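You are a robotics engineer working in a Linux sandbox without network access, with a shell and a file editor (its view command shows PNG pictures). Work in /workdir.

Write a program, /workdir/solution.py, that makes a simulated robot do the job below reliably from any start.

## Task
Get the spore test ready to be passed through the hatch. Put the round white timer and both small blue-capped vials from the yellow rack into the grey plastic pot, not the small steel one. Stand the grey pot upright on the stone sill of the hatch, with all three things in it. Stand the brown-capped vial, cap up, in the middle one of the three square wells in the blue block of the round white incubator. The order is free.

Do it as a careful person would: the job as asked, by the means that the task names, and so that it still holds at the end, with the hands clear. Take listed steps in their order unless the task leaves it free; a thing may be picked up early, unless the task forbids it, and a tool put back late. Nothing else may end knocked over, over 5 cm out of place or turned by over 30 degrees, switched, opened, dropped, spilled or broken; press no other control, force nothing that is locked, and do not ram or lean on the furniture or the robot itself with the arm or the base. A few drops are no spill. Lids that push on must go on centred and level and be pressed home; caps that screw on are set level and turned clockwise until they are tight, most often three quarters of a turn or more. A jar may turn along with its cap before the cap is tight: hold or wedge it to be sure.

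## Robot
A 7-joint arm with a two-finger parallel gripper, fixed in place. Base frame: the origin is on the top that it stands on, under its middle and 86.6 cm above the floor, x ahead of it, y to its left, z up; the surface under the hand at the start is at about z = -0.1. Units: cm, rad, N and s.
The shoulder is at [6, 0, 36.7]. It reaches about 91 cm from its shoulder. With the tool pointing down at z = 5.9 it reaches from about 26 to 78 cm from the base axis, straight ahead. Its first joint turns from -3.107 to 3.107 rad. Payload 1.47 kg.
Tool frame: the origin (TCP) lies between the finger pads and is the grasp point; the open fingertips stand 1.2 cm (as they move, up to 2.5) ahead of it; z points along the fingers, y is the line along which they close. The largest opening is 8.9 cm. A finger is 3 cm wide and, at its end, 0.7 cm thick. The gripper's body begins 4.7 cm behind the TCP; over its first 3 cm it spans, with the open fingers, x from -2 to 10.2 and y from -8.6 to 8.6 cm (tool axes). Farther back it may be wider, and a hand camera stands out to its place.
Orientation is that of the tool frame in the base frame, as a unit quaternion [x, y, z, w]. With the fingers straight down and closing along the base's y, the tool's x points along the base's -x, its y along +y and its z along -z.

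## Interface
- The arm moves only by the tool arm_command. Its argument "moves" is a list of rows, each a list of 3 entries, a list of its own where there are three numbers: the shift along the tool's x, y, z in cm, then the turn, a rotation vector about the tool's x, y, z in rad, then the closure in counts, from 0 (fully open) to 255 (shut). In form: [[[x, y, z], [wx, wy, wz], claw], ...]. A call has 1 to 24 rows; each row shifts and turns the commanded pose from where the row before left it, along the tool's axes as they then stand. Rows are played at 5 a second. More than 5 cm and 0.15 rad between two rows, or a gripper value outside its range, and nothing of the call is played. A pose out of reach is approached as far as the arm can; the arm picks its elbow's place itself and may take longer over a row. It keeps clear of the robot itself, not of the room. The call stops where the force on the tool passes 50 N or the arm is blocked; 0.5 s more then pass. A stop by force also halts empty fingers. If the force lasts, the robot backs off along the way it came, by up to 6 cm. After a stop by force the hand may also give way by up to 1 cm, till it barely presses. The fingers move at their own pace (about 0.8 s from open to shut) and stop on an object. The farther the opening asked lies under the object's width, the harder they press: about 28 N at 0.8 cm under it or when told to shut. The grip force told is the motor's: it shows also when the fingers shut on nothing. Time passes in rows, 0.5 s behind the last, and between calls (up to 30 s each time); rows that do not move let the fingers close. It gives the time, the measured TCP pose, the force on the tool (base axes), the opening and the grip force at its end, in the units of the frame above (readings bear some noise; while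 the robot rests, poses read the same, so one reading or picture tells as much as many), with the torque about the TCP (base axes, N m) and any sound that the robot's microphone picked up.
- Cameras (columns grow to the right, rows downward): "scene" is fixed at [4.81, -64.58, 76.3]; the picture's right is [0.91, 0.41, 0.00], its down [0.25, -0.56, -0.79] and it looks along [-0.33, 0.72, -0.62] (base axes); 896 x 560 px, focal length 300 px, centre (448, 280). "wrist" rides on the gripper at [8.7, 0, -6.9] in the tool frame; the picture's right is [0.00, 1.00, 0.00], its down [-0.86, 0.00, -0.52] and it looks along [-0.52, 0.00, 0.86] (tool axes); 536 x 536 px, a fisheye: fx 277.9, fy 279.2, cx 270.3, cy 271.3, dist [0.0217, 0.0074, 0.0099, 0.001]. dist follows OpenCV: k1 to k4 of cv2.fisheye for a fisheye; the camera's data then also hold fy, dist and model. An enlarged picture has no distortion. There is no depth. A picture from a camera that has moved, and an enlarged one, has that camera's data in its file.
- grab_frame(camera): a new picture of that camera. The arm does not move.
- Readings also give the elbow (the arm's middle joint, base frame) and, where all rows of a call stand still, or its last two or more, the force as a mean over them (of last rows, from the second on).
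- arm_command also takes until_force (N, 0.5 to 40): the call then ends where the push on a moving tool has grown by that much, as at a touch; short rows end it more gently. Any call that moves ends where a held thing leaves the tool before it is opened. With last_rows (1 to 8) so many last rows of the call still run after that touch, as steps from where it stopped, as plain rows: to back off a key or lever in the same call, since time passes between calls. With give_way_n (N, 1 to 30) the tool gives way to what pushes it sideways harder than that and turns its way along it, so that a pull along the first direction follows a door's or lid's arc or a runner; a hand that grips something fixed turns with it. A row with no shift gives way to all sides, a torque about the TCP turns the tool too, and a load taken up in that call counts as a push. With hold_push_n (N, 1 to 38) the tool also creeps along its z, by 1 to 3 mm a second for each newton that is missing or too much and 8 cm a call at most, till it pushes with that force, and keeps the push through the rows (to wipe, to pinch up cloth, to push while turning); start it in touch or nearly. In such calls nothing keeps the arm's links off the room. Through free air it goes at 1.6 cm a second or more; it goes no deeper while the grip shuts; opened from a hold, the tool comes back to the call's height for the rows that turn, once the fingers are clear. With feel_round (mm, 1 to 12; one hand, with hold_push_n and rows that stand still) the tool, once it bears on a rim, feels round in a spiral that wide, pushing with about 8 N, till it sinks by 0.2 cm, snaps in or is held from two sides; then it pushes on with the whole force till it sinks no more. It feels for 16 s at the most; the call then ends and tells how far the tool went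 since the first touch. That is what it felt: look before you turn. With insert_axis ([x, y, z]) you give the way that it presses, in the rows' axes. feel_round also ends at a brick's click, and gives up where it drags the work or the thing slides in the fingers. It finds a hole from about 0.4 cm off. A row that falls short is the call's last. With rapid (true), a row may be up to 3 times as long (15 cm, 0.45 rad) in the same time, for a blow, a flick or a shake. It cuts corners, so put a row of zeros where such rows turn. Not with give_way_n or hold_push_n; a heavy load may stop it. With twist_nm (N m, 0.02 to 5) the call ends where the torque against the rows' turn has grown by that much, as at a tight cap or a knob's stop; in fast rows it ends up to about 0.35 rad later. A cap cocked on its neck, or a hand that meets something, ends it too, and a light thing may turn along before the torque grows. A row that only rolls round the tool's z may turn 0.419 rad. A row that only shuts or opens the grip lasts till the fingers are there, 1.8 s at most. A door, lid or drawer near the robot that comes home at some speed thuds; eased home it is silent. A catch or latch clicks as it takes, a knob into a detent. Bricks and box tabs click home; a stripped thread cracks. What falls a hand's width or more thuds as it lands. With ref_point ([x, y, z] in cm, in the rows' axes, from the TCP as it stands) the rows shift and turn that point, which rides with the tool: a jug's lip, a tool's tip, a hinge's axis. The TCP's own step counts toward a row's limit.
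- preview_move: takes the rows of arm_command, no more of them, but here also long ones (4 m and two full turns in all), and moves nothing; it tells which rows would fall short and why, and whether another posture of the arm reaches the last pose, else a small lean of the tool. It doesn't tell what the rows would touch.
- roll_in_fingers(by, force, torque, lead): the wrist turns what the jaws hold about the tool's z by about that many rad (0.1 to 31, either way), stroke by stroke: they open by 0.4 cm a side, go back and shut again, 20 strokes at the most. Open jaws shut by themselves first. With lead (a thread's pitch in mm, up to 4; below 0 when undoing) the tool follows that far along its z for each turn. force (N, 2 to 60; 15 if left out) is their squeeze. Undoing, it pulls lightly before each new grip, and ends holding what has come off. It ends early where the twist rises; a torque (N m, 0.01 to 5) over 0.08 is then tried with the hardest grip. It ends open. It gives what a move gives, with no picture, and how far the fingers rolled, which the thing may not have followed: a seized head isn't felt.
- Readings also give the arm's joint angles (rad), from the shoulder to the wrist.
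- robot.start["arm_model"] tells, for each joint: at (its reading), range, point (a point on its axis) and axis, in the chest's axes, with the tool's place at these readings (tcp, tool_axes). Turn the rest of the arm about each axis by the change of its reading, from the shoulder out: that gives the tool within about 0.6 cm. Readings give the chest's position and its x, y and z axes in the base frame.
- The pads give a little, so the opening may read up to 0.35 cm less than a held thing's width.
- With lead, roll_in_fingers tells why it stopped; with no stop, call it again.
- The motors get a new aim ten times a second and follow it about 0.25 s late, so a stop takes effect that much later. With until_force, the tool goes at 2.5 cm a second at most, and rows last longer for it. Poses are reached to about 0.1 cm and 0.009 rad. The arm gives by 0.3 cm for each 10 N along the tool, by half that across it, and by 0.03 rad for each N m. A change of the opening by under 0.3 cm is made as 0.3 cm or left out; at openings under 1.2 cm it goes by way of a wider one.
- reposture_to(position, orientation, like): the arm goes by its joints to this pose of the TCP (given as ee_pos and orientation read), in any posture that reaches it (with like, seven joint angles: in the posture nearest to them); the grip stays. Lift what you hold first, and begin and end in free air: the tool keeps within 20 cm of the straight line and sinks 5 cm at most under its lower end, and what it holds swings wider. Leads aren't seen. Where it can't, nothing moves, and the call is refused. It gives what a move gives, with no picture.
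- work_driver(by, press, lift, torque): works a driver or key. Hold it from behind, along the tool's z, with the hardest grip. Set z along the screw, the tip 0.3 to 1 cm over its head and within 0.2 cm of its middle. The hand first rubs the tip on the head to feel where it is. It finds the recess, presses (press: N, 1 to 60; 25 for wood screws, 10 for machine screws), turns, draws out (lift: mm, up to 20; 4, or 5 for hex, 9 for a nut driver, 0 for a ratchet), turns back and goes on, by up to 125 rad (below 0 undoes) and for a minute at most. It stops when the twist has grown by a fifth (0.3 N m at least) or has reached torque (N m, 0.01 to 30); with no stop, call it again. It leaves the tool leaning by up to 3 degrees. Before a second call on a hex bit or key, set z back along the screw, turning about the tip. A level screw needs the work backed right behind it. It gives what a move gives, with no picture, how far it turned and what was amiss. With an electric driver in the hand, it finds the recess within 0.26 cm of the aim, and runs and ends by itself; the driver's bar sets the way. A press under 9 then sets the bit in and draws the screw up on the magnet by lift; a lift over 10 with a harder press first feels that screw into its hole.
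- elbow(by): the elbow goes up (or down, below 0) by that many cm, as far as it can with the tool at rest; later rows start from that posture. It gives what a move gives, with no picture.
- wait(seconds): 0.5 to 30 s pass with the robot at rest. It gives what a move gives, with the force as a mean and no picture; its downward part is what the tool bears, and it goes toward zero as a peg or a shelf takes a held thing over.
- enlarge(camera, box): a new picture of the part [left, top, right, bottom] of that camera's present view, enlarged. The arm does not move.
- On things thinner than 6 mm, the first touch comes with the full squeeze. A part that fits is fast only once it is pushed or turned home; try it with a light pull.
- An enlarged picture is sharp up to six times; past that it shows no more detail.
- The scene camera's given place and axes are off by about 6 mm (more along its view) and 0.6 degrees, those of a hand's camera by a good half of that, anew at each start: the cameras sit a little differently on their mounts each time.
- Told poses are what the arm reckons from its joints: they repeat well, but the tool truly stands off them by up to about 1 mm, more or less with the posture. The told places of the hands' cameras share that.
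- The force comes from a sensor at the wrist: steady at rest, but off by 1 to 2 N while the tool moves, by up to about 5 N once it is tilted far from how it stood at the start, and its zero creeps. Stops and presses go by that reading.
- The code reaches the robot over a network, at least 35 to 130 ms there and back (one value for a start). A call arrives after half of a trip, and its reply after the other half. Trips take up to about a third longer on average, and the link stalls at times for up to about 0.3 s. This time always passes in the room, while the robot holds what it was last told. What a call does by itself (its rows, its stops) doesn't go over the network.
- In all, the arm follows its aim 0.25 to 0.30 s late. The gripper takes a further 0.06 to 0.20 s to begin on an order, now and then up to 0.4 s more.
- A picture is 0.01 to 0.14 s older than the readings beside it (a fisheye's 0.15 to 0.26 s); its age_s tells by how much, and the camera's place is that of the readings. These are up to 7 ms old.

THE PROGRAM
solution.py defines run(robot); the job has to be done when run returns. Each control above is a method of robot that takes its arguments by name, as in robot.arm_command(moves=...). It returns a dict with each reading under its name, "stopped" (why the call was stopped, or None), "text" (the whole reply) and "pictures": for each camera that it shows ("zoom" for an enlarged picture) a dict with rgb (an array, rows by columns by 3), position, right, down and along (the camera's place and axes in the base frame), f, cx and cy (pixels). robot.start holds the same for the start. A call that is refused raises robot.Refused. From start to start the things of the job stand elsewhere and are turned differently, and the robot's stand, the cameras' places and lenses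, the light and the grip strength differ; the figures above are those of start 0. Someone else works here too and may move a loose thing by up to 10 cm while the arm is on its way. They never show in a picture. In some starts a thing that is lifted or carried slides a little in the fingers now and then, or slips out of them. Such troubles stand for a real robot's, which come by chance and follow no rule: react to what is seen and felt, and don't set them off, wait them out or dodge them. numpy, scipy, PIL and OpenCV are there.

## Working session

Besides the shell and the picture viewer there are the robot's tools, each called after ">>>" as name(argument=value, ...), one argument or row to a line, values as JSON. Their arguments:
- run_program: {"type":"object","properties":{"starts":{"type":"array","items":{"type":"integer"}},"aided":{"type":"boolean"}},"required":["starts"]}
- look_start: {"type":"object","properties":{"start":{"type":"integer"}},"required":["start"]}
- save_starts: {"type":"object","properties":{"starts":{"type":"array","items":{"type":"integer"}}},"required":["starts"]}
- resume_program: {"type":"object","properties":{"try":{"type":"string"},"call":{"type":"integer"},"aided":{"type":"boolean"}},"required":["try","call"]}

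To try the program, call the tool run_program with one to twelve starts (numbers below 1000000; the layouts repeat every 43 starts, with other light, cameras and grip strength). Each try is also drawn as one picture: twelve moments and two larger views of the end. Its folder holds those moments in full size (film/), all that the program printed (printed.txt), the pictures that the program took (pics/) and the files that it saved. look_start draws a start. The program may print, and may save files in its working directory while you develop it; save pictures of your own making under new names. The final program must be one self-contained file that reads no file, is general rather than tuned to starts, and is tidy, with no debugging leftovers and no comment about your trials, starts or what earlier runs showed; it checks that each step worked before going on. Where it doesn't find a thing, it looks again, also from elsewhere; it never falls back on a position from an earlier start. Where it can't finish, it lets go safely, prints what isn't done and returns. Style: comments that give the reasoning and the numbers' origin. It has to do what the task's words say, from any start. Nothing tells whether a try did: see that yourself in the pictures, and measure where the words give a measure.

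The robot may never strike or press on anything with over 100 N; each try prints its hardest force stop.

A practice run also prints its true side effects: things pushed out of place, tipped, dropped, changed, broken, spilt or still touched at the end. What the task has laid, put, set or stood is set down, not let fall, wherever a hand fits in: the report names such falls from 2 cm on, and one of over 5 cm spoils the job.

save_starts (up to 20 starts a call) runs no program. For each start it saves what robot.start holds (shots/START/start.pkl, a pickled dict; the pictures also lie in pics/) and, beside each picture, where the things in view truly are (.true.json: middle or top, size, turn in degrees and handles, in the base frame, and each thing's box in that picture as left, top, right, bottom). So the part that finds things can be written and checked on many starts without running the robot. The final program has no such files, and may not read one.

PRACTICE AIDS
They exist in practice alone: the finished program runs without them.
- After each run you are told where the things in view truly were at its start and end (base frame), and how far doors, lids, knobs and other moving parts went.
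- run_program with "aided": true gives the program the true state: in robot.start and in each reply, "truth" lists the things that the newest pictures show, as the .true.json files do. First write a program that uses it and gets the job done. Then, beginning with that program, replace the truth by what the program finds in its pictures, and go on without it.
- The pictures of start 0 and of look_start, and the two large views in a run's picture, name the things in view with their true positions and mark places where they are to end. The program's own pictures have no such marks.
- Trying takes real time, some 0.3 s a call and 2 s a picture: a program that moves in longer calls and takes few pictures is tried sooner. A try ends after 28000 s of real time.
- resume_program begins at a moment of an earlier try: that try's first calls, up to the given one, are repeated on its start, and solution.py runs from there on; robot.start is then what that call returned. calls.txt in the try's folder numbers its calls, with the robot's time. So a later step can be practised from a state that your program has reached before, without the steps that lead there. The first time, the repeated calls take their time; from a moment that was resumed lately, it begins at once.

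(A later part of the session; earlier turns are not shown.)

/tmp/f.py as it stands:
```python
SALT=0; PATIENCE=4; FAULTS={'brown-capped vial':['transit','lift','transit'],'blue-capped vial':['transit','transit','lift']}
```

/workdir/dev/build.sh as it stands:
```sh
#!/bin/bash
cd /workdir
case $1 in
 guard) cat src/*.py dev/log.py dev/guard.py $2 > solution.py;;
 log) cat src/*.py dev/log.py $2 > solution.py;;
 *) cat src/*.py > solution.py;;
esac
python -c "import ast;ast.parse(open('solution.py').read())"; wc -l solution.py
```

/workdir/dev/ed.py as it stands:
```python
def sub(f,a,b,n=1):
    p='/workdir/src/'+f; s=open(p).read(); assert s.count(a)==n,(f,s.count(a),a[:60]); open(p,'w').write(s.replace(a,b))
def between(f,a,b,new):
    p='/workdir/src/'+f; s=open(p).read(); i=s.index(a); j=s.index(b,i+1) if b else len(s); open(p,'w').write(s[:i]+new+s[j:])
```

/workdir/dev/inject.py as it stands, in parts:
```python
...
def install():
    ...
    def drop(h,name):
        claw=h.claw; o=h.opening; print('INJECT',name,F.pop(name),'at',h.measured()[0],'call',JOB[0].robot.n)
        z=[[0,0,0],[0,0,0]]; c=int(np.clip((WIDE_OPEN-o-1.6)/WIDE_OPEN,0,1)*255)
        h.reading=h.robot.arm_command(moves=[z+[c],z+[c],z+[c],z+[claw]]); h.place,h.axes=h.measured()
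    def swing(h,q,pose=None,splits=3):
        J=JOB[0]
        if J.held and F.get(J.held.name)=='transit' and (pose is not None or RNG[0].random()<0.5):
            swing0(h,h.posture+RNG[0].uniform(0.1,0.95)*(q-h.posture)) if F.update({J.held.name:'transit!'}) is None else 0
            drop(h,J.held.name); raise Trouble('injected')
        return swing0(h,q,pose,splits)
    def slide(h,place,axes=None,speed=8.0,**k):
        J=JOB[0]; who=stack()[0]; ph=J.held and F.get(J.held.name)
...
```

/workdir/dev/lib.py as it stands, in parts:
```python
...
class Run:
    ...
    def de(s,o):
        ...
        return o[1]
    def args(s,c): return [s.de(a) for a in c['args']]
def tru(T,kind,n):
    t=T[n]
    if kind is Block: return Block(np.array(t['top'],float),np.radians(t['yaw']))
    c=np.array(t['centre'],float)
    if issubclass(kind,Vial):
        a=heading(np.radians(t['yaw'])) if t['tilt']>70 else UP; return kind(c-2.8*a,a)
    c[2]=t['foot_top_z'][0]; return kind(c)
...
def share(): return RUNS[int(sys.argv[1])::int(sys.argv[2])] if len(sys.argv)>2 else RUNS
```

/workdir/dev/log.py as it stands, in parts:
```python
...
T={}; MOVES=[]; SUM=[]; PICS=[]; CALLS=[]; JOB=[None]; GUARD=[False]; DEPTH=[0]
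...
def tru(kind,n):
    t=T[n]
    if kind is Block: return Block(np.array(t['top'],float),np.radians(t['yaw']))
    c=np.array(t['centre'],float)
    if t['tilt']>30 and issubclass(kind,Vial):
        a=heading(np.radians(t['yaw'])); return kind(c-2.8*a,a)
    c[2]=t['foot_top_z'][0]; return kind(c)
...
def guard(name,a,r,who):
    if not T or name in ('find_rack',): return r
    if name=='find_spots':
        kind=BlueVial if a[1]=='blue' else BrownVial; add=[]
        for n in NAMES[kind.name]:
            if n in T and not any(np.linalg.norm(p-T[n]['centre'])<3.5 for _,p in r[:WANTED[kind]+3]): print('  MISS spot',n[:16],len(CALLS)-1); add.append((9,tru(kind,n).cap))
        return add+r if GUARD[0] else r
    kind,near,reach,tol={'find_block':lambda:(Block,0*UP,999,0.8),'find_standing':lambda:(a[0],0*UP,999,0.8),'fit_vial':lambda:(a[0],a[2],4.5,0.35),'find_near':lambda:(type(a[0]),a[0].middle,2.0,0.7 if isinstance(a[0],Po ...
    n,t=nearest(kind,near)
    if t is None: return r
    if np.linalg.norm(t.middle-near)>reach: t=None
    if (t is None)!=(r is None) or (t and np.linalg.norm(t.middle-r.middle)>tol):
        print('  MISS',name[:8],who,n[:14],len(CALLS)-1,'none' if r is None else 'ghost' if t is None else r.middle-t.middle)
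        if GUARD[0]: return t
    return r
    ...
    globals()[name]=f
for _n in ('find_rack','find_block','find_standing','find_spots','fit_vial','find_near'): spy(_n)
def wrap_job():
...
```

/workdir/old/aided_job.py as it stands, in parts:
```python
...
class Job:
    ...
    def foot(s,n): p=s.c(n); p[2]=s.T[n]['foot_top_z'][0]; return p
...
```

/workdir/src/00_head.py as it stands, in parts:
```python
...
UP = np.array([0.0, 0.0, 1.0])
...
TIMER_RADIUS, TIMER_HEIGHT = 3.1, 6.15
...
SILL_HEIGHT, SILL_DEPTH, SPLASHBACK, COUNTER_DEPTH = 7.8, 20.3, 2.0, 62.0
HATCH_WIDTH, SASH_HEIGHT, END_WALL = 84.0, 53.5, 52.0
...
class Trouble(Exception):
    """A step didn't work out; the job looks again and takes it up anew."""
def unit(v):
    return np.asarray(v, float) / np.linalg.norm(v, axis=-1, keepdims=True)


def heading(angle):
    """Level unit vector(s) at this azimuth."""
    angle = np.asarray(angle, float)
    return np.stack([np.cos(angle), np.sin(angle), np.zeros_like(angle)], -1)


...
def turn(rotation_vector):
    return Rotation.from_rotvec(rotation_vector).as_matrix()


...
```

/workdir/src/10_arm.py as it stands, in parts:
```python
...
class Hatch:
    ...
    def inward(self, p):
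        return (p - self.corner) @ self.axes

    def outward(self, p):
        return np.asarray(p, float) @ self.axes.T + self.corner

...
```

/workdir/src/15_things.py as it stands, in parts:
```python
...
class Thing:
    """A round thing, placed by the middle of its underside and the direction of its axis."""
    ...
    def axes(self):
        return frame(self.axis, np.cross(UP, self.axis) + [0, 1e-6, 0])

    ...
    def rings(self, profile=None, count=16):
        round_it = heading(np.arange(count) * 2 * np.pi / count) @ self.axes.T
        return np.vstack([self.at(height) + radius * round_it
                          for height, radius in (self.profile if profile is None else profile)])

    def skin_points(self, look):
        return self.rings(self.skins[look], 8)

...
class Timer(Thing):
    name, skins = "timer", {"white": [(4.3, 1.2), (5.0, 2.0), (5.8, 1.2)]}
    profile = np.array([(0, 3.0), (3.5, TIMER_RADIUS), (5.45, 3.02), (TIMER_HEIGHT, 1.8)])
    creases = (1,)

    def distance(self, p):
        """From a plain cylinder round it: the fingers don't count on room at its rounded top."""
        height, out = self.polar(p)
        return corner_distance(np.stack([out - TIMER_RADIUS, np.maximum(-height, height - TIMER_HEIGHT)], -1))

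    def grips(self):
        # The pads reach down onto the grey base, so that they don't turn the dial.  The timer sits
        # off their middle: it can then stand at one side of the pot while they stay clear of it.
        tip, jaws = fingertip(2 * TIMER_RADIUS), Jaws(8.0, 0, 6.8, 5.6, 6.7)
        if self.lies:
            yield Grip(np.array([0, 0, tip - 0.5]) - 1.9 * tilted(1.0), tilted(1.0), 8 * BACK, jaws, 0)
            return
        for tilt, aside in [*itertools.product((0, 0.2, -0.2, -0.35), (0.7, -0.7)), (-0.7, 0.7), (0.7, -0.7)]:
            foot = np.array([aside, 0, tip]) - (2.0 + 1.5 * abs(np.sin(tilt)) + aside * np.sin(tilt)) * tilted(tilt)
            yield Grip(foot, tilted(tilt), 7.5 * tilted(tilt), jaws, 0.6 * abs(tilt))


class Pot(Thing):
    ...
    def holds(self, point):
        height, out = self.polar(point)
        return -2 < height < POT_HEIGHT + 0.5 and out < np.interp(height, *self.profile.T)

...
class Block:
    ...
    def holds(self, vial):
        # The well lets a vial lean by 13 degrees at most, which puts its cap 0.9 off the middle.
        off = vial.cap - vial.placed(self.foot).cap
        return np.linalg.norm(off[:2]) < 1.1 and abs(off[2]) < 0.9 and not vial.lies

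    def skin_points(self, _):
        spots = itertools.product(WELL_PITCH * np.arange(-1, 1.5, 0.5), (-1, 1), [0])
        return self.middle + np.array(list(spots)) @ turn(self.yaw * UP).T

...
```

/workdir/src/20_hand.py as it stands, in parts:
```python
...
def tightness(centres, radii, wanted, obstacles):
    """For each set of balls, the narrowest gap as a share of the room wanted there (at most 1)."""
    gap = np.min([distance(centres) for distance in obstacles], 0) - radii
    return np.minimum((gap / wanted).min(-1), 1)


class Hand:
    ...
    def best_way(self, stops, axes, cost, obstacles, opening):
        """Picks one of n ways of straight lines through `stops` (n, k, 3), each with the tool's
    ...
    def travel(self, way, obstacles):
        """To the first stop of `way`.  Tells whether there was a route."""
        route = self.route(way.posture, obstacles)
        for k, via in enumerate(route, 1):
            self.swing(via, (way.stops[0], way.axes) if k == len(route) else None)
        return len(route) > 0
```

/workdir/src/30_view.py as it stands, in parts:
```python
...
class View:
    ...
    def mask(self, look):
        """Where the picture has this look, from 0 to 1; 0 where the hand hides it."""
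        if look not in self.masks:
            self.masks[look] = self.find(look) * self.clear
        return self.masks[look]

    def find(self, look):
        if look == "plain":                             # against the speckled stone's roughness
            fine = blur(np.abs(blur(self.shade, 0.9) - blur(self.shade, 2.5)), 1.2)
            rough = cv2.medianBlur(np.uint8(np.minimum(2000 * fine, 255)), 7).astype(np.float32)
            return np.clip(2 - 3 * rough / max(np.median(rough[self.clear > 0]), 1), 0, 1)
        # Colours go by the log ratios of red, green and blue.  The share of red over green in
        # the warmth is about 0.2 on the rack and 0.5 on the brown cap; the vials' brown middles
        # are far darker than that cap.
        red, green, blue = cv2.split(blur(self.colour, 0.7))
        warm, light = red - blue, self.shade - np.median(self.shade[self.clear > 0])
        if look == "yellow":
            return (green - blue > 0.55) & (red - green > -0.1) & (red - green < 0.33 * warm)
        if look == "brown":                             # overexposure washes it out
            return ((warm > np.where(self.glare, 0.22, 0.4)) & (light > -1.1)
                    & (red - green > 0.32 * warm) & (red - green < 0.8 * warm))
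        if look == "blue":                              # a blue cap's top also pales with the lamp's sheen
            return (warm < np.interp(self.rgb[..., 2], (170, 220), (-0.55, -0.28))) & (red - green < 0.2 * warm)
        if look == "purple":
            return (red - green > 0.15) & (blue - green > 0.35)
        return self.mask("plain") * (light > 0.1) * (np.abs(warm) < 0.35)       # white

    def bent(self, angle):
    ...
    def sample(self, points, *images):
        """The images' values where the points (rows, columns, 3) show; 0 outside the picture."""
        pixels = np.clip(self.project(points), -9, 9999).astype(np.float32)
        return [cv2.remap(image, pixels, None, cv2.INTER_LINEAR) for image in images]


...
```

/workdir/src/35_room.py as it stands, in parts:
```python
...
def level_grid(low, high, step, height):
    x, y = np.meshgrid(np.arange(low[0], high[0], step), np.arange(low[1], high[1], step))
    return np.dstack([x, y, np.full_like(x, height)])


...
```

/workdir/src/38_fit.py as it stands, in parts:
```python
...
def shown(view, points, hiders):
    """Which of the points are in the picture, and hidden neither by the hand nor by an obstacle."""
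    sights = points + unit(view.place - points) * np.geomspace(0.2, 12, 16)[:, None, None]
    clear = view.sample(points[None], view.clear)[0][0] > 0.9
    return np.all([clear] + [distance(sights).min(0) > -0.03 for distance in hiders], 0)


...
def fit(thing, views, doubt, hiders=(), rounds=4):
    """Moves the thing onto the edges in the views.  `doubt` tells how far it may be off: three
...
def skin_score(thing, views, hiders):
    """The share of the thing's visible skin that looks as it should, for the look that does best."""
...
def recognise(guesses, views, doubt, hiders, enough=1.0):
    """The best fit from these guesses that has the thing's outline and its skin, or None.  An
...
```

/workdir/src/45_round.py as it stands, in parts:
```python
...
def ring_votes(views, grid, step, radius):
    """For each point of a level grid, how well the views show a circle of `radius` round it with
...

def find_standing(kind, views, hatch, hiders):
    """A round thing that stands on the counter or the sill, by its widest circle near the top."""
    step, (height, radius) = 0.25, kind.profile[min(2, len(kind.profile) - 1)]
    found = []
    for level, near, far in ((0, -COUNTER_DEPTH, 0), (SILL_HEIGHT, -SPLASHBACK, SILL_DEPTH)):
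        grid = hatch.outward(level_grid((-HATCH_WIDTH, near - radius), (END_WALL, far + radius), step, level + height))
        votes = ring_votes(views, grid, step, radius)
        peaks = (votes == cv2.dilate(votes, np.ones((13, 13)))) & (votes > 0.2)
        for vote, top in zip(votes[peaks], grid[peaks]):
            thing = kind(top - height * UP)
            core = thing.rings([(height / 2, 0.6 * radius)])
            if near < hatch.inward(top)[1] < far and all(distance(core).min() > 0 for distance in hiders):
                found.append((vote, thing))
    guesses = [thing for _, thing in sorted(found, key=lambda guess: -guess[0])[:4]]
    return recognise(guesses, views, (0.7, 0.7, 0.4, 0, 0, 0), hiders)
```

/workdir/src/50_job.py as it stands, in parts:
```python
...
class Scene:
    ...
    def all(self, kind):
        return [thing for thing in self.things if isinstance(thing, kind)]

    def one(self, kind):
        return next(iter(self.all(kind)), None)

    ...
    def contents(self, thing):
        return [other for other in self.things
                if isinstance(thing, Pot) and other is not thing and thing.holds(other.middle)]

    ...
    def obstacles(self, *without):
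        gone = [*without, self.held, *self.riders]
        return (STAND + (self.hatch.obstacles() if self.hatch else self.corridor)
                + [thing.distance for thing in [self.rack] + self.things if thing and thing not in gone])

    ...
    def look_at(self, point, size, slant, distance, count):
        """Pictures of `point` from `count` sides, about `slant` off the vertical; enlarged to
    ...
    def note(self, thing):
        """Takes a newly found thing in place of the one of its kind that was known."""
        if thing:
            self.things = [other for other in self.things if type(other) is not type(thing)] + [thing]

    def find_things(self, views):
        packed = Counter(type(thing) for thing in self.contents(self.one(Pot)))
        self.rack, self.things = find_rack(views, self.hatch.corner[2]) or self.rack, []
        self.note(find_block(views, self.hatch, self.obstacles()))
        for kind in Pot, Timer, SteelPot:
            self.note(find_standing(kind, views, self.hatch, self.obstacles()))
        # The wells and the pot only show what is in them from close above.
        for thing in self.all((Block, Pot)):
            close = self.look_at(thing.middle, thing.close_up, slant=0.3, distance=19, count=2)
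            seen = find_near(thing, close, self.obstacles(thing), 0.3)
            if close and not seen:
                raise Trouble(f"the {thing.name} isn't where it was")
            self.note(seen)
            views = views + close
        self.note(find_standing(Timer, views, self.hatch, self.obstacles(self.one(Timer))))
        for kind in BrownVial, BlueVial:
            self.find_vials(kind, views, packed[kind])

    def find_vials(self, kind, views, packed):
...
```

View /workdir/dev/m1.png

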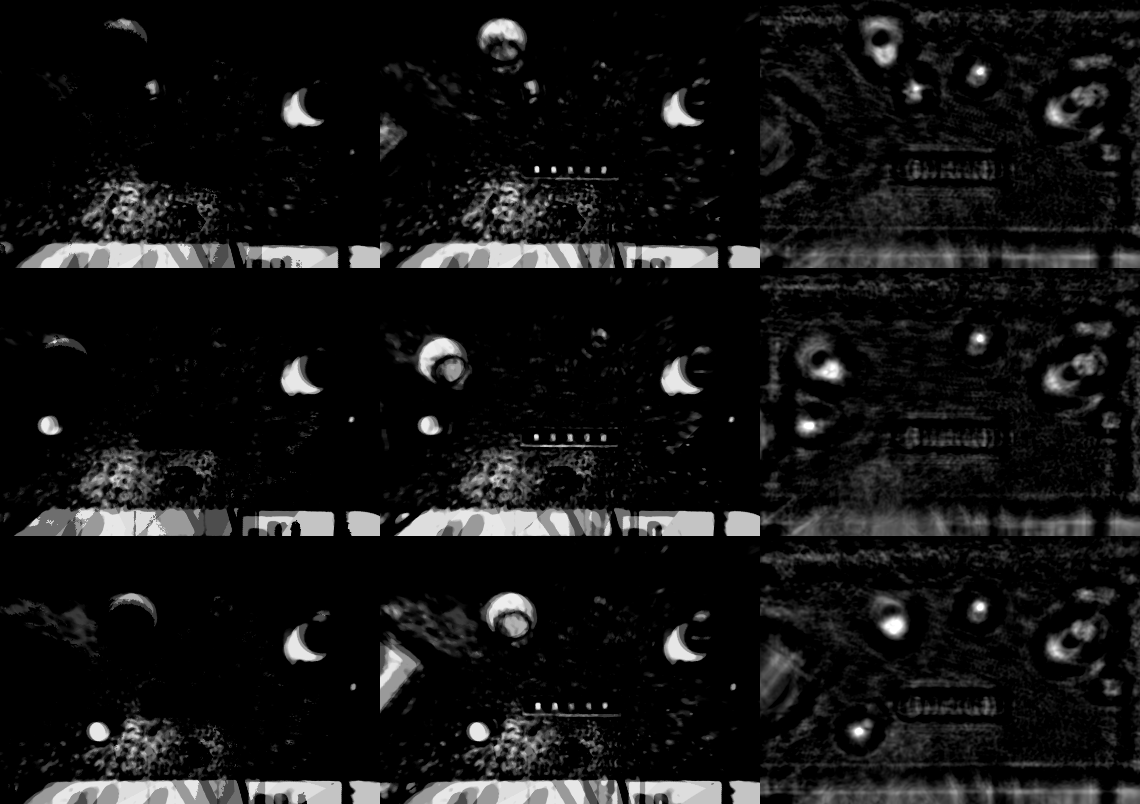

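```bash
cd /workdir && cat > /tmp/a.py <<'E'
exec(open('/workdir/dev/lib.py').read())
ims=[]
for name,n0 in (('021_start66',187),('021_start66',225),('021_start61',0)):
    R=Run(name)
    c=[c for c in R.calls if c['name']=='find_standing' and c['args'][0][1]=='Timer' and c['n']>n0][0]
    kind,views,hatch,hiders=R.args(c); print(name,len(views))
    grid=hatch.outward(level_grid((-45,-62),(50,0),0.25,3.1))
    votes=ring_votes(views,grid,0.25,3.6); peaks=(votes==cv2.dilate(votes,np.ones((13,13))))&(votes>0.3)
    for v,p in sorted(zip(votes[peaks],grid[peaks].tolist()),reverse=True)[:6]:
        p=np.array(p)
        if min(d(p) for d in hiders)<1.5: continue
        out=[]; t0=time.time()
        for a in [UP,-UP,*heading(np.arange(12)*np.pi/6)]:
            t,s=fit(Timer(p-3.07*a,a),views,(0.7,0.7,0.3,0,0,0.3),hiders); out.append((s,skin_score(t,views,hiders)))
        print('%.2f'%v,p,'%.1fs'%(time.time()-t0)); print(np.array(out).T)
E
OMP_NUM_THREADS=1 python /tmp/a.py
```

```text
021_start66 6
0.66 [ 54.3  -29.5    2.15] 1.3s
[[0.54 0.4  0.44 0.46 0.42 0.43 0.44 0.39 0.45 0.44 0.38 0.46 0.46 0.45]
 [0.01 0.02 0.01 0.   0.01 0.   0.01 0.03 0.01 0.01 0.02 0.   0.01 0.01]]
0.54 [ 40.33 -21.2    2.15] 1.3s
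[[0.52 0.41 0.68 0.46 0.48 0.41 0.41 0.52 0.43 0.45 0.46 0.4  0.68 0.68]
 [0.23 0.15 0.02 0.06 0.1  0.15 0.26 0.32 0.05 0.12 0.09 0.03 0.02 0.02]]
0.42 [42.27 -9.35  2.15] 1.0s
[[0.42 0.38 0.43 0.41 0.43 0.42 0.43 0.38 0.37 0.38 0.41 0.41 0.39 0.38]
 [0.   0.   0.   0.   0.   0.   0.   0.   0.   0.   0.   0.   0.   0.  ]]
0.42 [ 39.44 -10.06   2.15] 0.9s
[[0.41 0.41 0.42 0.4  0.42 0.45 0.45 0.42 0.41 0.44 0.41 0.44 0.42 0.42]
 [0.   0.   0.   0.   0.   0.   0.   0.   0.   0.   0.   0.   0.   0.  ]]
021_start66 6
0.64 [ 54.3  -29.5    2.15] 1.3s
[[0.53 0.38 0.43 0.45 0.4  0.42 0.45 0.44 0.43 0.43 0.37 0.44 0.46 0.43]
 [0.02 0.03 0.   0.01 0.01 0.   0.01 0.01 0.01 0.02 0.02 0.01 0.   0.  ]]
0.54 [ 40.33 -21.2    2.15] 1.3s
[[0.53 0.43 0.68 0.45 0.48 0.44 0.4  0.53 0.43 0.46 0.46 0.4  0.68 0.68]
 [0.21 0.12 0.02 0.07 0.11 0.15 0.17 0.3  0.05 0.1  0.07 0.03 0.02 0.02]]
0.44 [39.62 -9.88  2.15] 1.0s
[[0.41 0.4  0.42 0.42 0.42 0.45 0.44 0.41 0.41 0.44 0.41 0.42 0.43 0.42]
 [0.   0.   0.   0.   0.   0.   0.   0.   0.   0.   0.   0.   0.   0.  ]]
0.40 [42.62 -9.35  2.15] 1.0s
[[0.42 0.36 0.43 0.41 0.43 0.45 0.41 0.37 0.38 0.38 0.39 0.4  0.43 0.37]
 [0.   0.   0.   0.   0.   0.   0.   0.   0.   0.   0.   0.   0.   0.  ]]
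021_start61 6
0.73 [22.39  2.31  2.88] 1.4s
[[0.7  0.47 0.55 0.46 0.41 0.41 0.39 0.48 0.5  0.48 0.37 0.38 0.37 0.53]
 [0.79 0.41 0.75 0.63 0.33 0.34 0.23 0.41 0.41 0.38 0.53 0.49 0.53 0.76]]
0.66 [64.44 24.19  2.88] 1.3s
[[0.53 0.4  0.39 0.39 0.44 0.43 0.41 0.39 0.39 0.39 0.44 0.42 0.38 0.38]
 [0.04 0.03 0.01 0.   0.01 0.01 0.01 0.02 0.03 0.04 0.03 0.04 0.02 0.02]]
0.53 [28.   16.86  2.88] 1.1s
[[0.41 0.4  0.42 0.43 0.43 0.46 0.43 0.43 0.44 0.45 0.4  0.41 0.41 0.42]
 [0.   0.   0.   0.   0.   0.   0.   0.   0.   0.   0.   0.   0.   0.  ]]
0.53 [26.02 15.59  2.88] 1.1s
[[0.4  0.38 0.45 0.42 0.36 0.39 0.44 0.44 0.42 0.44 0.41 0.41 0.41 0.4 ]
 [0.   0.   0.   0.   0.   0.   0.   0.   0.   0.   0.   0.   0.   0.  ]]
```

```bash
cd /workdir && cat dev/par.sh; cat > /tmp/b.py <<'E'
exec(open('/workdir/dev/lib.py').read())
for d in share()[::2]:
    R=Run(d)
    for c in R.calls:
        r=R.de(c['result'])
        if c['name'] in('find_standing','find_near') and isinstance(r,(Timer,SteelPot)):
            a=R.args(c); views,hiders=a[1],a[3] if c['name']=='find_standing' else a[2]
            t=r if isinstance(r,Timer) else fit(Timer(r.foot),views,(0.7,0.7,0.4,0,0,0),hiders)[0]
            if '021_start66' in d and c['n']>187 and isinstance(r,Timer):
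                ax=unit([2.6,-1.5,0]); t=fit(Timer(np.array([40,-21.2,2.15])-3.07*ax,ax),views,(0.7,0.7,0.3,0,0,0.3),hiders)[0]; tag='lying'
            else: tag=r.name[:5]+('_sill' if t.foot[2]>5 else '_pot' if any(getattr(h,'__self__',None).__class__ is Pot and h.__self__.holds(t.middle) for h in hiders) else '')
            pts=t.skin_points('white'); L=[]; P=[]
            for v in views:
                s=shown(v,pts,hiders); light=v.shade-np.median(v.shade[v.clear>0])
                L+=list(v.sample(pts[None],light)[0][0][s]); P+=list(v.sample(pts[None],v.mask('white'))[0][0][s])
            if len(L)>8: print(c['name'][5:9]+tag,*np.round(np.percentile(L,[25,50,75]),2),round(np.mean(P),2))
    R.cache.clear()
E
dev/par.sh /tmp/b.py > /tmp/b.txt 2>&1; python - <<'E'
import numpy as np,collections
np.set_printoptions(precision=2,suppress=True)
D=collections.defaultdict(list)
for l in open('/tmp/b.txt'):
    w=l.split()
    try: D[w[0]].append(list(map(float,w[1:])))
    except: print(l[:150])
for k,v in sorted(D.items()):
    v=np.array(v); print(k,len(v),'q25',np.percentile(v[:,0],[0,50,100]),'med',np.percentile(v[:,1],[0,50,100]),'white',np.percentile(v[:,3],[0,50,100]))
E
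```

```text
#!/bin/bash
OMP_NUM_THREADS=1 python $1 0 2 $2 > /tmp/a.txt 2>&1 &
OMP_NUM_THREADS=1 python $1 1 2 $2 > /tmp/b.txt 2>&1; wait; cat /tmp/a.txt /tmp/b.txt
dev/par.sh: line 4:  5029 Killed                     OMP_NUM_THREADS=1 python $1 0 2 $2 > /tmp/a.txt 2>&1
Traceback (most recent call last):
  File "<stdin>", line 9, in <module>
IndexError: too many indices for array: array is 1-dimensional, but 2 were indexed
```

```bash
cd /workdir && ls -la /tmp/a.txt /tmp/b.txt; free -m | head -2; sed -i 's#/tmp/a.txt#/tmp/par_a.txt#g; s#/tmp/b.txt#/tmp/par_b.txt#g' dev/par.sh; python - <<'E'
exec(open('/workdir/dev/ed.py').read())
s=open('dev/lib.py').read()
s=s.replace("    def args(s,c): return [s.de(a) for a in c['args']]","    def args(s,c):\n        if len(s.cache)>30: s.cache.clear()\n        return [s.de(a) for a in c['args']]")
open('dev/lib.py','w').write(s)
E
dev/par.sh /tmp/b.py > /tmp/o.txt 2>&1; cat > /tmp/s.py <<'E'
import numpy as np,collections
np.set_printoptions(precision=2,suppress=True)
D=collections.defaultdict(list)
for l in open('/tmp/o.txt'):
    w=l.split()
    try: x=list(map(float,w[1:])); D[w[0]].append(x)
    except: print(l[:150])
for k,v in sorted(D.items()):
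    v=np.array(v); print(k,len(v),*[np.percentile(c,[0,5,50,95,100]) for c in v.T])
E
python /tmp/s.py
```

```text
-rw-r--r-- 1 agent agent    0 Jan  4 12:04 /tmp/a.txt
-rw-r--r-- 1 agent agent 4822 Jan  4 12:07 /tmp/b.txt
               total        used        free      shared  buff/cache   available
Mem:            3984         363        3588          13         264        3621
neartimer 50 [-0.34 -0.32  0.41  0.65  0.86] [-0.24 -0.19  0.44  0.73  0.89] [0.07 0.11 0.49 0.78 0.9 ] [0.17 0.21 0.98 1.   1.  ]
neartimer_pot 17 [0.57 0.57 0.71 0.85 0.87] [0.66 0.68 0.78 0.97 0.99] [0.73 0.74 0.83 1.   1.02] [0.91 0.93 0.96 1.   1.  ]
stanlying 12 [0.44 0.46 0.51 0.54 0.55] [0.6  0.63 0.66 0.68 0.68] [0.76 0.77 0.79 0.79 0.8 ] [0.01 0.01 0.03 0.08 0.09]
stansteel 107 [-0.32 -0.25 -0.17 -0.05  0.07] [-0.18 -0.13 -0.03  0.08  0.15] [-0.03  0.01  0.15  0.24  0.28] [0.   0.   0.02 0.05 0.13]
stantimer 98 [0.47 0.54 0.63 0.71 0.75] [0.56 0.59 0.68 0.77 0.87] [0.59 0.67 0.8  0.88 1.04] [0.59 0.63 0.88 1.   1.  ]
stantimer_pot 45 [0.46 0.48 0.57 0.67 0.71] [0.54 0.58 0.7  0.75 0.85] [0.6  0.64 0.77 0.85 0.95] [0.57 0.62 0.75 0.9  0.92]
stantimer_sill 51 [0.53 0.56 0.68 0.84 0.86] [0.58 0.59 0.77 0.98 0.99] [0.64 0.67 0.84 1.   1.01] [0.02 0.03 0.41 0.52 0.58]
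```

```bash
cd /workdir && cat dev/ed.py && python - <<'E'
exec(open('/workdir/dev/ed.py').read())
sub('src/30_view.py','''        return self.mask("plain") * (light > 0.1) * (np.abs(warm) < 0.35)       # white
''','''        # White is far lighter than the stone; in the hand's shadow it is at least smoother.
        return np.maximum(light > 0.4, self.mask("plain") * (light > 0.1)) * (np.abs(warm) < 0.35)
''')
s=open('src/45_round.py').read()
s=s[:s.index('def find_standing')]+'''def find_circles(views, hatch, height, radius, hiders):
    """The middles of level circles so high above the counter or the sill, the plainest first."""
    step, found = 0.25, []
    for level, near, far in ((0, -COUNTER_DEPTH, 0), (SILL_HEIGHT, -SPLASHBACK, SILL_DEPTH)):
        grid = hatch.outward(level_grid((-HATCH_WIDTH, near - radius), (END_WALL, far + radius), step, level + height))
        votes = ring_votes(views, grid, step, radius)
        peaks = (votes == cv2.dilate(votes, np.ones((13, 13)))) & (votes > 0.2)
        for vote, middle in zip(votes[peaks], grid[peaks]):
            core = Thing(middle).rings([(-height / 2, 0.6 * radius)])
            if near < hatch.inward(middle)[1] < far and tightness(core, 0, 1, hiders) > 0:
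                found.append((vote, middle))
    return [middle for _, middle in sorted(found, key=lambda circle: -circle[0])]


def find_standing(kind, views, hatch, hiders):
    """A round thing that stands, by its widest circle near the top."""
    height, radius = kind.profile[min(2, len(kind.profile) - 1)]
    guesses = [kind(top - height * UP) for top in find_circles(views, hatch, height, radius, hiders)[:4]]
    return recognise(guesses, views, (0.7, 0.7, 0.4, 0, 0, 0), hiders)


def find_timer(views, hatch, hiders):
    """It is as tall as it is wide: however it has fallen, it looks much like a ball."""
    standing = find_standing(Timer, views, hatch, hiders)
    compass = heading(np.arange(10) * np.pi / 5)
    guesses = [Timer(middle - TIMER_HEIGHT / 2 * axis, axis)
               for middle in find_circles(views, hatch, TIMER_RADIUS, TIMER_RADIUS + 0.5, hiders)[:4]
               for axis in [*compass, *unit(compass + UP), -UP]]
    guesses.sort(key=lambda guess: -skin_score(guess, views, hiders))
    timer = recognise(filter(None, [standing] + guesses[:14]), views, (0.7, 0.7, 0.4, 0.3, 0.3, 0.3), hiders)
    timer = timer and recognise([timer], views, np.repeat([0.2, 0.08], 3), hiders)
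    return standing if standing and not (timer and timer.axis[2] < np.cos(0.25)) else timer
'''
open('src/45_round.py','w').write(s)
sub('src/15_things.py','''    creases = (1,)

    def distance(self, p):
        """From a plain cyl''','''    creases, least = (1,), (0.42, 0.45)

    def distance(self, p):
        """From a plain cyl''')
sub('src/50_job.py','''        for kind in Pot, Timer, SteelPot:
            self.note(find_standing(kind, views, self.hatch, self.obstacles()))''','''        for kind in Pot, Timer, SteelPot:
            self.note(find_standing(kind, views, self.hatch, self.obstacles()) if kind is not Timer
                      else find_timer(views, self.hatch, self.obstacles()))''')
sub('src/50_job.py','self.note(find_standing(Timer, views, self.hatch, self.obstacles(self.one(Timer))))','self.note(find_timer(views, self.hatch, self.obstacles(self.one(Timer))))')
sub('dev/log.py',"'find_standing','find_spots','fit_vial','find_near'): spy","'find_standing','find_timer','find_spots','fit_vial','find_near'): spy")
sub('dev/log.py',"'fit_vial':lambda","'find_timer':lambda:(Timer,0*UP,999,0.8),'fit_vial':lambda")
sub('dev/log.py',"    if t['tilt']>30 and issubclass","    if kind is Timer and 'dial' in T and t['tilt']>8 and T['dial'].get('n')==t.get('n'):\n        a=unit(T['dial']['centre']-c); return kind(c-1.75*a,a)\n    if t['tilt']>30 and issubclass")
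sub('dev/lib.py',"    if issubclass(kind,Vial):","    if kind is Timer and 'dial' in T and t['tilt']>8:\n        a=unit(T['dial']['centre']-c); return kind(c-1.75*a,a)\n    if issubclass(kind,Vial):")
E
cat > dev/t6.py <<'E'
exec(open('/workdir/dev/lib.py').read())
first=sys.argv[3] if len(sys.argv)>3 else ''
for d in share():
    if os.path.basename(d)<first: continue
    R=Run(d)
    for i,c in enumerate(R.calls[:120]):
        if c['name']=='find_timer' or c['name']=='find_standing' and c['args'][0][1]=='Timer':
            old=R.de(c['result']); a=R.args(c)[-3:]; t0=time.time(); r=find_timer(*a)
            if r is None or old is None or r.axis[2]<0.999 or np.linalg.norm(r.foot-old.foot)>0.3: print('#',R.name,i,len(a[0]),r and (r.middle,r.axis,np.array(r.q)),old and old.middle)
            if r: print('lying' if r.lies else 'sill' if r.foot[2]>5 else 'stand',*r.q,time.time()-t0)
E
time dev/par.sh dev/t6.py 020 > /tmp/o.txt; python /tmp/s.py
```

```text
def sub(f,a,b,n=1):
    p='/workdir/src/'+f; s=open(p).read(); assert s.count(a)==n,(f,s.count(a),a[:60]); open(p,'w').write(s.replace(a,b))
def between(f,a,b,new):
    p='/workdir/src/'+f; s=open(p).read(); i=s.index(a); j=s.index(b,i+1) if b else len(s); open(p,'w').write(s[:i]+new+s[j:])
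Traceback (most recent call last):

  File "/workdir/dev/t6.py", line 8, in <module>

    old=R.de(c['result']); a=R.args(c)[-3:]; t0=time.time(); r=find_timer(*a)

NameError: name 'find_timer' is not defined

Traceback (most recent call last):

  File "/workdir/dev/t6.py", line 8, in <module>

    old=R.de(c['result']); a=R.args(c)[-3:]; t0=time.time(); r=find_timer(*a)

NameError: name 'find_timer' is not defined

^^^^^^^^^^ 2Traceback (most recent call last):
  File "<stdin>", line 2, in <module>
  File "<string>", line 2, in sub
FileNotFoundError: [Errno 2] No such file or directory: '/workdir/src/src/30_view.py'

real	0m0.672s
user	0m1.038s
sys	0m0.153s
```

```bash
cd /workdir && sed -i "s#p='/workdir/src/'+f#p='/workdir/'+(f if '/' in f else 'src/'+f)#" dev/ed.py && python - <<'E'
exec(open('/workdir/dev/ed.py').read())
sub('src/30_view.py','''        return self.mask("plain") * (light > 0.1) * (np.abs(warm) < 0.35)       # white
''','''        # White is far lighter than the stone; in the hand's shadow it is at least smoother.
        return np.maximum(light > 0.4, self.mask("plain") * (light > 0.1)) * (np.abs(warm) < 0.35)
''')
s=open('src/45_round.py').read()
s=s[:s.index('def find_standing')]+'''def find_circles(views, hatch, height, radius, hiders):
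    """The middles of level circles so high above the counter or the sill, the plainest first."""
    step, found = 0.25, []
    for level, near, far in ((0, -COUNTER_DEPTH, 0), (SILL_HEIGHT, -SPLASHBACK, SILL_DEPTH)):
        grid = hatch.outward(level_grid((-HATCH_WIDTH, near - radius), (END_WALL, far + radius), step, level + height))
        votes = ring_votes(views, grid, step, radius)
        peaks = (votes == cv2.dilate(votes, np.ones((13, 13)))) & (votes > 0.2)
        for vote, middle in zip(votes[peaks], grid[peaks]):
            core = Thing(middle).rings([(-height / 2, 0.6 * radius)])
            if near < hatch.inward(middle)[1] < far and tightness(core, 0, 1, hiders) > 0:
                found.append((vote, middle))
    return [middle for _, middle in sorted(found, key=lambda circle: -circle[0])]


def find_standing(kind, views, hatch, hiders):
    """A round thing that stands, by its widest circle near the top."""
    height, radius = kind.profile[min(2, len(kind.profile) - 1)]
    guesses = [kind(top - height * UP) for top in find_circles(views, hatch, height, radius, hiders)[:4]]
    return recognise(guesses, views, (0.7, 0.7, 0.4, 0, 0, 0), hiders)


def find_timer(views, hatch, hiders):
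    """It is as tall as it is wide: however it has fallen, it looks much like a ball."""
    standing = find_standing(Timer, views, hatch, hiders)
    compass = heading(np.arange(10) * np.pi / 5)
    guesses = [Timer(middle - TIMER_HEIGHT / 2 * axis, axis)
               for middle in find_circles(views, hatch, TIMER_RADIUS, TIMER_RADIUS + 0.5, hiders)[:4]
               for axis in [*compass, *unit(compass + UP), -UP]]
    guesses.sort(key=lambda guess: -skin_score(guess, views, hiders))
    timer = recognise(filter(None, [standing] + guesses[:14]), views, (0.7, 0.7, 0.4, 0.3, 0.3, 0.3), hiders)
    timer = timer and recognise([timer], views, np.repeat([0.2, 0.08], 3), hiders)
    return standing if standing and not (timer and timer.axis[2] < np.cos(0.25)) else timer
'''
open('src/45_round.py','w').write(s)
sub('src/15_things.py','''    creases = (1,)

    def distance(self, p):
        """From a plain cyl''','''    creases, least = (1,), (0.42, 0.45)

    def distance(self, p):
        """From a plain cyl''')
sub('src/50_job.py','''        for kind in Pot, Timer, SteelPot:
            self.note(find_standing(kind, views, self.hatch, self.obstacles()))''','''        self.note(find_standing(Pot, views, self.hatch, self.obstacles()))
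        self.note(find_timer(views, self.hatch, self.obstacles()))
        self.note(find_standing(SteelPot, views, self.hatch, self.obstacles()))''')
sub('src/50_job.py','self.note(find_standing(Timer, views, self.hatch, self.obstacles(self.one(Timer))))','self.note(find_timer(views, self.hatch, self.obstacles(self.one(Timer))))')
sub('dev/log.py',"'find_standing','find_spots','fit_vial','find_near'): spy","'find_standing','find_timer','find_spots','fit_vial','find_near'): spy")
sub('dev/log.py',"'fit_vial':lambda","'find_timer':lambda:(Timer,0*UP,999,0.8),'fit_vial':lambda")
sub('dev/log.py',"    if t['tilt']>30 and issubclass","    if kind is Timer and 'dial' in T and t['tilt']>8 and T['dial'].get('n')==t.get('n'):\n        a=unit(T['dial']['centre']-c); return kind(c-1.75*a,a)\n    if t['tilt']>30 and issubclass")
sub('dev/lib.py',"    if issubclass(kind,Vial):","    if kind is Timer and 'dial' in T and t['tilt']>8:\n        a=unit(T['dial']['centre']-c); return kind(c-1.75*a,a)\n    if issubclass(kind,Vial):")
E
sed -i 's/except: print(l\[:150\])/except: print(l.rstrip()[:190])/' /tmp/s.py; sed -i 's/r and (r.middle,r.axis,np.array(r.q))/*((r.middle,r.axis,np.array(r.q)) if r else [None])/' dev/t6.py
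time dev/par.sh dev/t6.py 020 > /tmp/o.txt; python /tmp/s.py
```

```text
# 020_56 4 6 [26.6   7.88  2.9 ] [ 0.53 -0.34  0.78] [0.74 0.99] [27.29  7.4   2.76]
# 021_60 4 6 [ 26.41 -43.6    2.25] [-0.11 -0.27 -0.96] [0.75 0.97] [ 26.47 -43.23   2.36]
# 021_60 8 10 [ 26.41 -43.6    2.25] [-0.11 -0.27 -0.96] [0.75 0.97] [ 26.46 -43.23   2.32]
# 021_62 4 6 [ 15.63 -13.23   2.46] [ 0.25 -0.56  0.79] [0.77 0.98] [ 15.93 -13.99   2.3 ]
# 021_66 4 6 [ 25.48 -15.15   2.3 ] [-0.04 -0.56  0.83] [0.79 0.99] [ 25.43 -15.92   2.16]
# 021_66 39 6 [ 40.02 -21.19   1.94] [ 0.88 -0.48  0.01] [0.68 0.89] [ 39.66 -21.9    2.09]
# 021_66 43 10 [ 40.03 -21.26   2.1 ] [ 0.87 -0.49  0.03] [0.67 0.87] [ 39.59 -21.97   2.22]
# 021_66 54 6 [ 39.98 -21.23   2.  ] [ 0.88 -0.48  0.  ] [0.68 0.92] [ 39.62 -22.     2.17]
# 021_66 58 10 [ 40.   -21.25   2.09] [ 0.87 -0.49  0.02] [0.67 0.89] [ 39.59 -22.03   2.2 ]
# 021_66 69 6 [ 40.06 -21.21   2.  ] [ 0.88 -0.48  0.02] [0.69 0.92] [ 39.66 -21.89   2.05]
# 021_66 73 10 [ 40.01 -21.24   2.11] [ 0.87 -0.49  0.03] [0.67 0.88] [ 39.57 -21.91   2.2 ]
# 021_66 84 6 [ 40.   -21.22   2.  ] [ 0.88 -0.48  0.02] [0.68 0.94] [ 39.64 -21.94   2.08]
# 021_66 88 10 [ 40.   -21.24   2.11] [ 0.87 -0.49  0.02] [0.67 0.89] [ 39.58 -22.01   2.26]
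# 021_66 99 6 [ 39.99 -21.19   1.97] [ 0.88 -0.48 -0.  ] [0.67 0.92] [ 39.6  -21.99   2.13]
# 021_66 103 10 [ 40.01 -21.25   2.09] [ 0.87 -0.48  0.02] [0.67 0.88] [ 39.59 -22.02   2.18]
# 021_70 4 6 [ 18.68 -16.68   3.05] [ 0.16 -0.2   0.97] [0.76 1.  ] [ 18.83 -16.85   2.93]
# 020_55 4 6 [ 25.81 -38.61   2.57] [-0.12 -0.18 -0.98] [0.69 1.  ] [ 25.96 -38.36   2.78]
# 020_55 19 6 [ 25.83 -38.63   2.51] [-0.13 -0.18 -0.97] [0.69 1.  ] [ 25.97 -38.29   2.84]
# 021_61 24 6 [22.77  2.21  3.11] [ 0.62 -0.04  0.78] [0.75 0.95] [23.65  2.15  3.01]
# 021_63 4 6 [ 12.49 -24.83   2.73] [ 0.55 -0.1   0.83] [0.73 0.97] [ 13.34 -24.99   2.73]
# 021_67 4 6 [ 41.32 -19.68   3.16] [-0.47 -0.3   0.83] [0.77 1.  ] [ 40.68 -20.09   2.98]
# 021_67 8 10 [ 41.31 -19.63   3.09] [-0.46 -0.31  0.83] [0.69 1.  ] [ 40.68 -20.07   2.96]
# 021_67 23 6 [ 47.09 -19.17   3.22] [-0.51 -0.34  0.79] [0.78 0.99] [ 46.4  -19.62   3.05]
# 021_67 27 10 [ 47.1  -19.16   3.18] [-0.52 -0.33  0.79] [0.71 0.99] [ 46.36 -19.62   3.08]
# 021_69 4 6 [  7.05 -28.6    2.9 ] [ 0.53 -0.11  0.84] [0.73 0.99] [  7.75 -28.75   2.74]
lying 19 [0.67 0.67 0.69 0.77 0.78] [0.87 0.88 0.94 1.   1.  ] [2.06 2.36 2.86 3.73 4.5 ]
sill 28 [0.6  0.64 0.72 0.81 0.82] [0.9  0.92 0.99 1.   1.  ] [1.61 1.64 2.22 2.9  2.92]
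stand 61 [0.64 0.67 0.71 0.78 0.79] [0.95 0.95 1.   1.   1.  ] [2.12 2.28 2.92 3.73 6.25]
real	3m12.435s
user	5m15.878s
sys	0m1.019s
```

```bash
cd /workdir && python - <<'E'
exec(open('/workdir/dev/ed.py').read())
sub('src/50_job.py','''            views = views + close
''','''            views = views + close
        # Only views from all round tell a timer that stands from one that has fallen over.
        for timer in set(self.all(Timer)) - set(self.contents(self.one(Pot))):
            views = views + self.look_at(timer.middle, None, slant=0.62, distance=24, count=3)
''')
sub('dev/inject.py','''        return swing0(h,q,pose,splits)
''','''        if J.held and F.get(J.held.name)=='tip':
            F[J.held.name]='tip!'; a=RNG[0].choice([-1,1])*RNG[0].uniform(0.9,1.2)
            for a in (a,-a):
                ax=h.axes@turn([0,a,0]); w=h.best_way((h.place+1*UP)[None,None],ax[None],np.zeros(1),J.obstacles(),h.opening)
                if w and h.travel(w,J.obstacles()): break
            drop(h,J.held.name); raise Trouble('injected')
        return swing0(h,q,pose,splits)
''')
E
echo "SALT=0; PATIENCE=4; FAULTS={'timer':['tip']}" > /tmp/f.py; dev/build.sh log "/tmp/f.py dev/inject.py"
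```

```text
1744 solution.py
```

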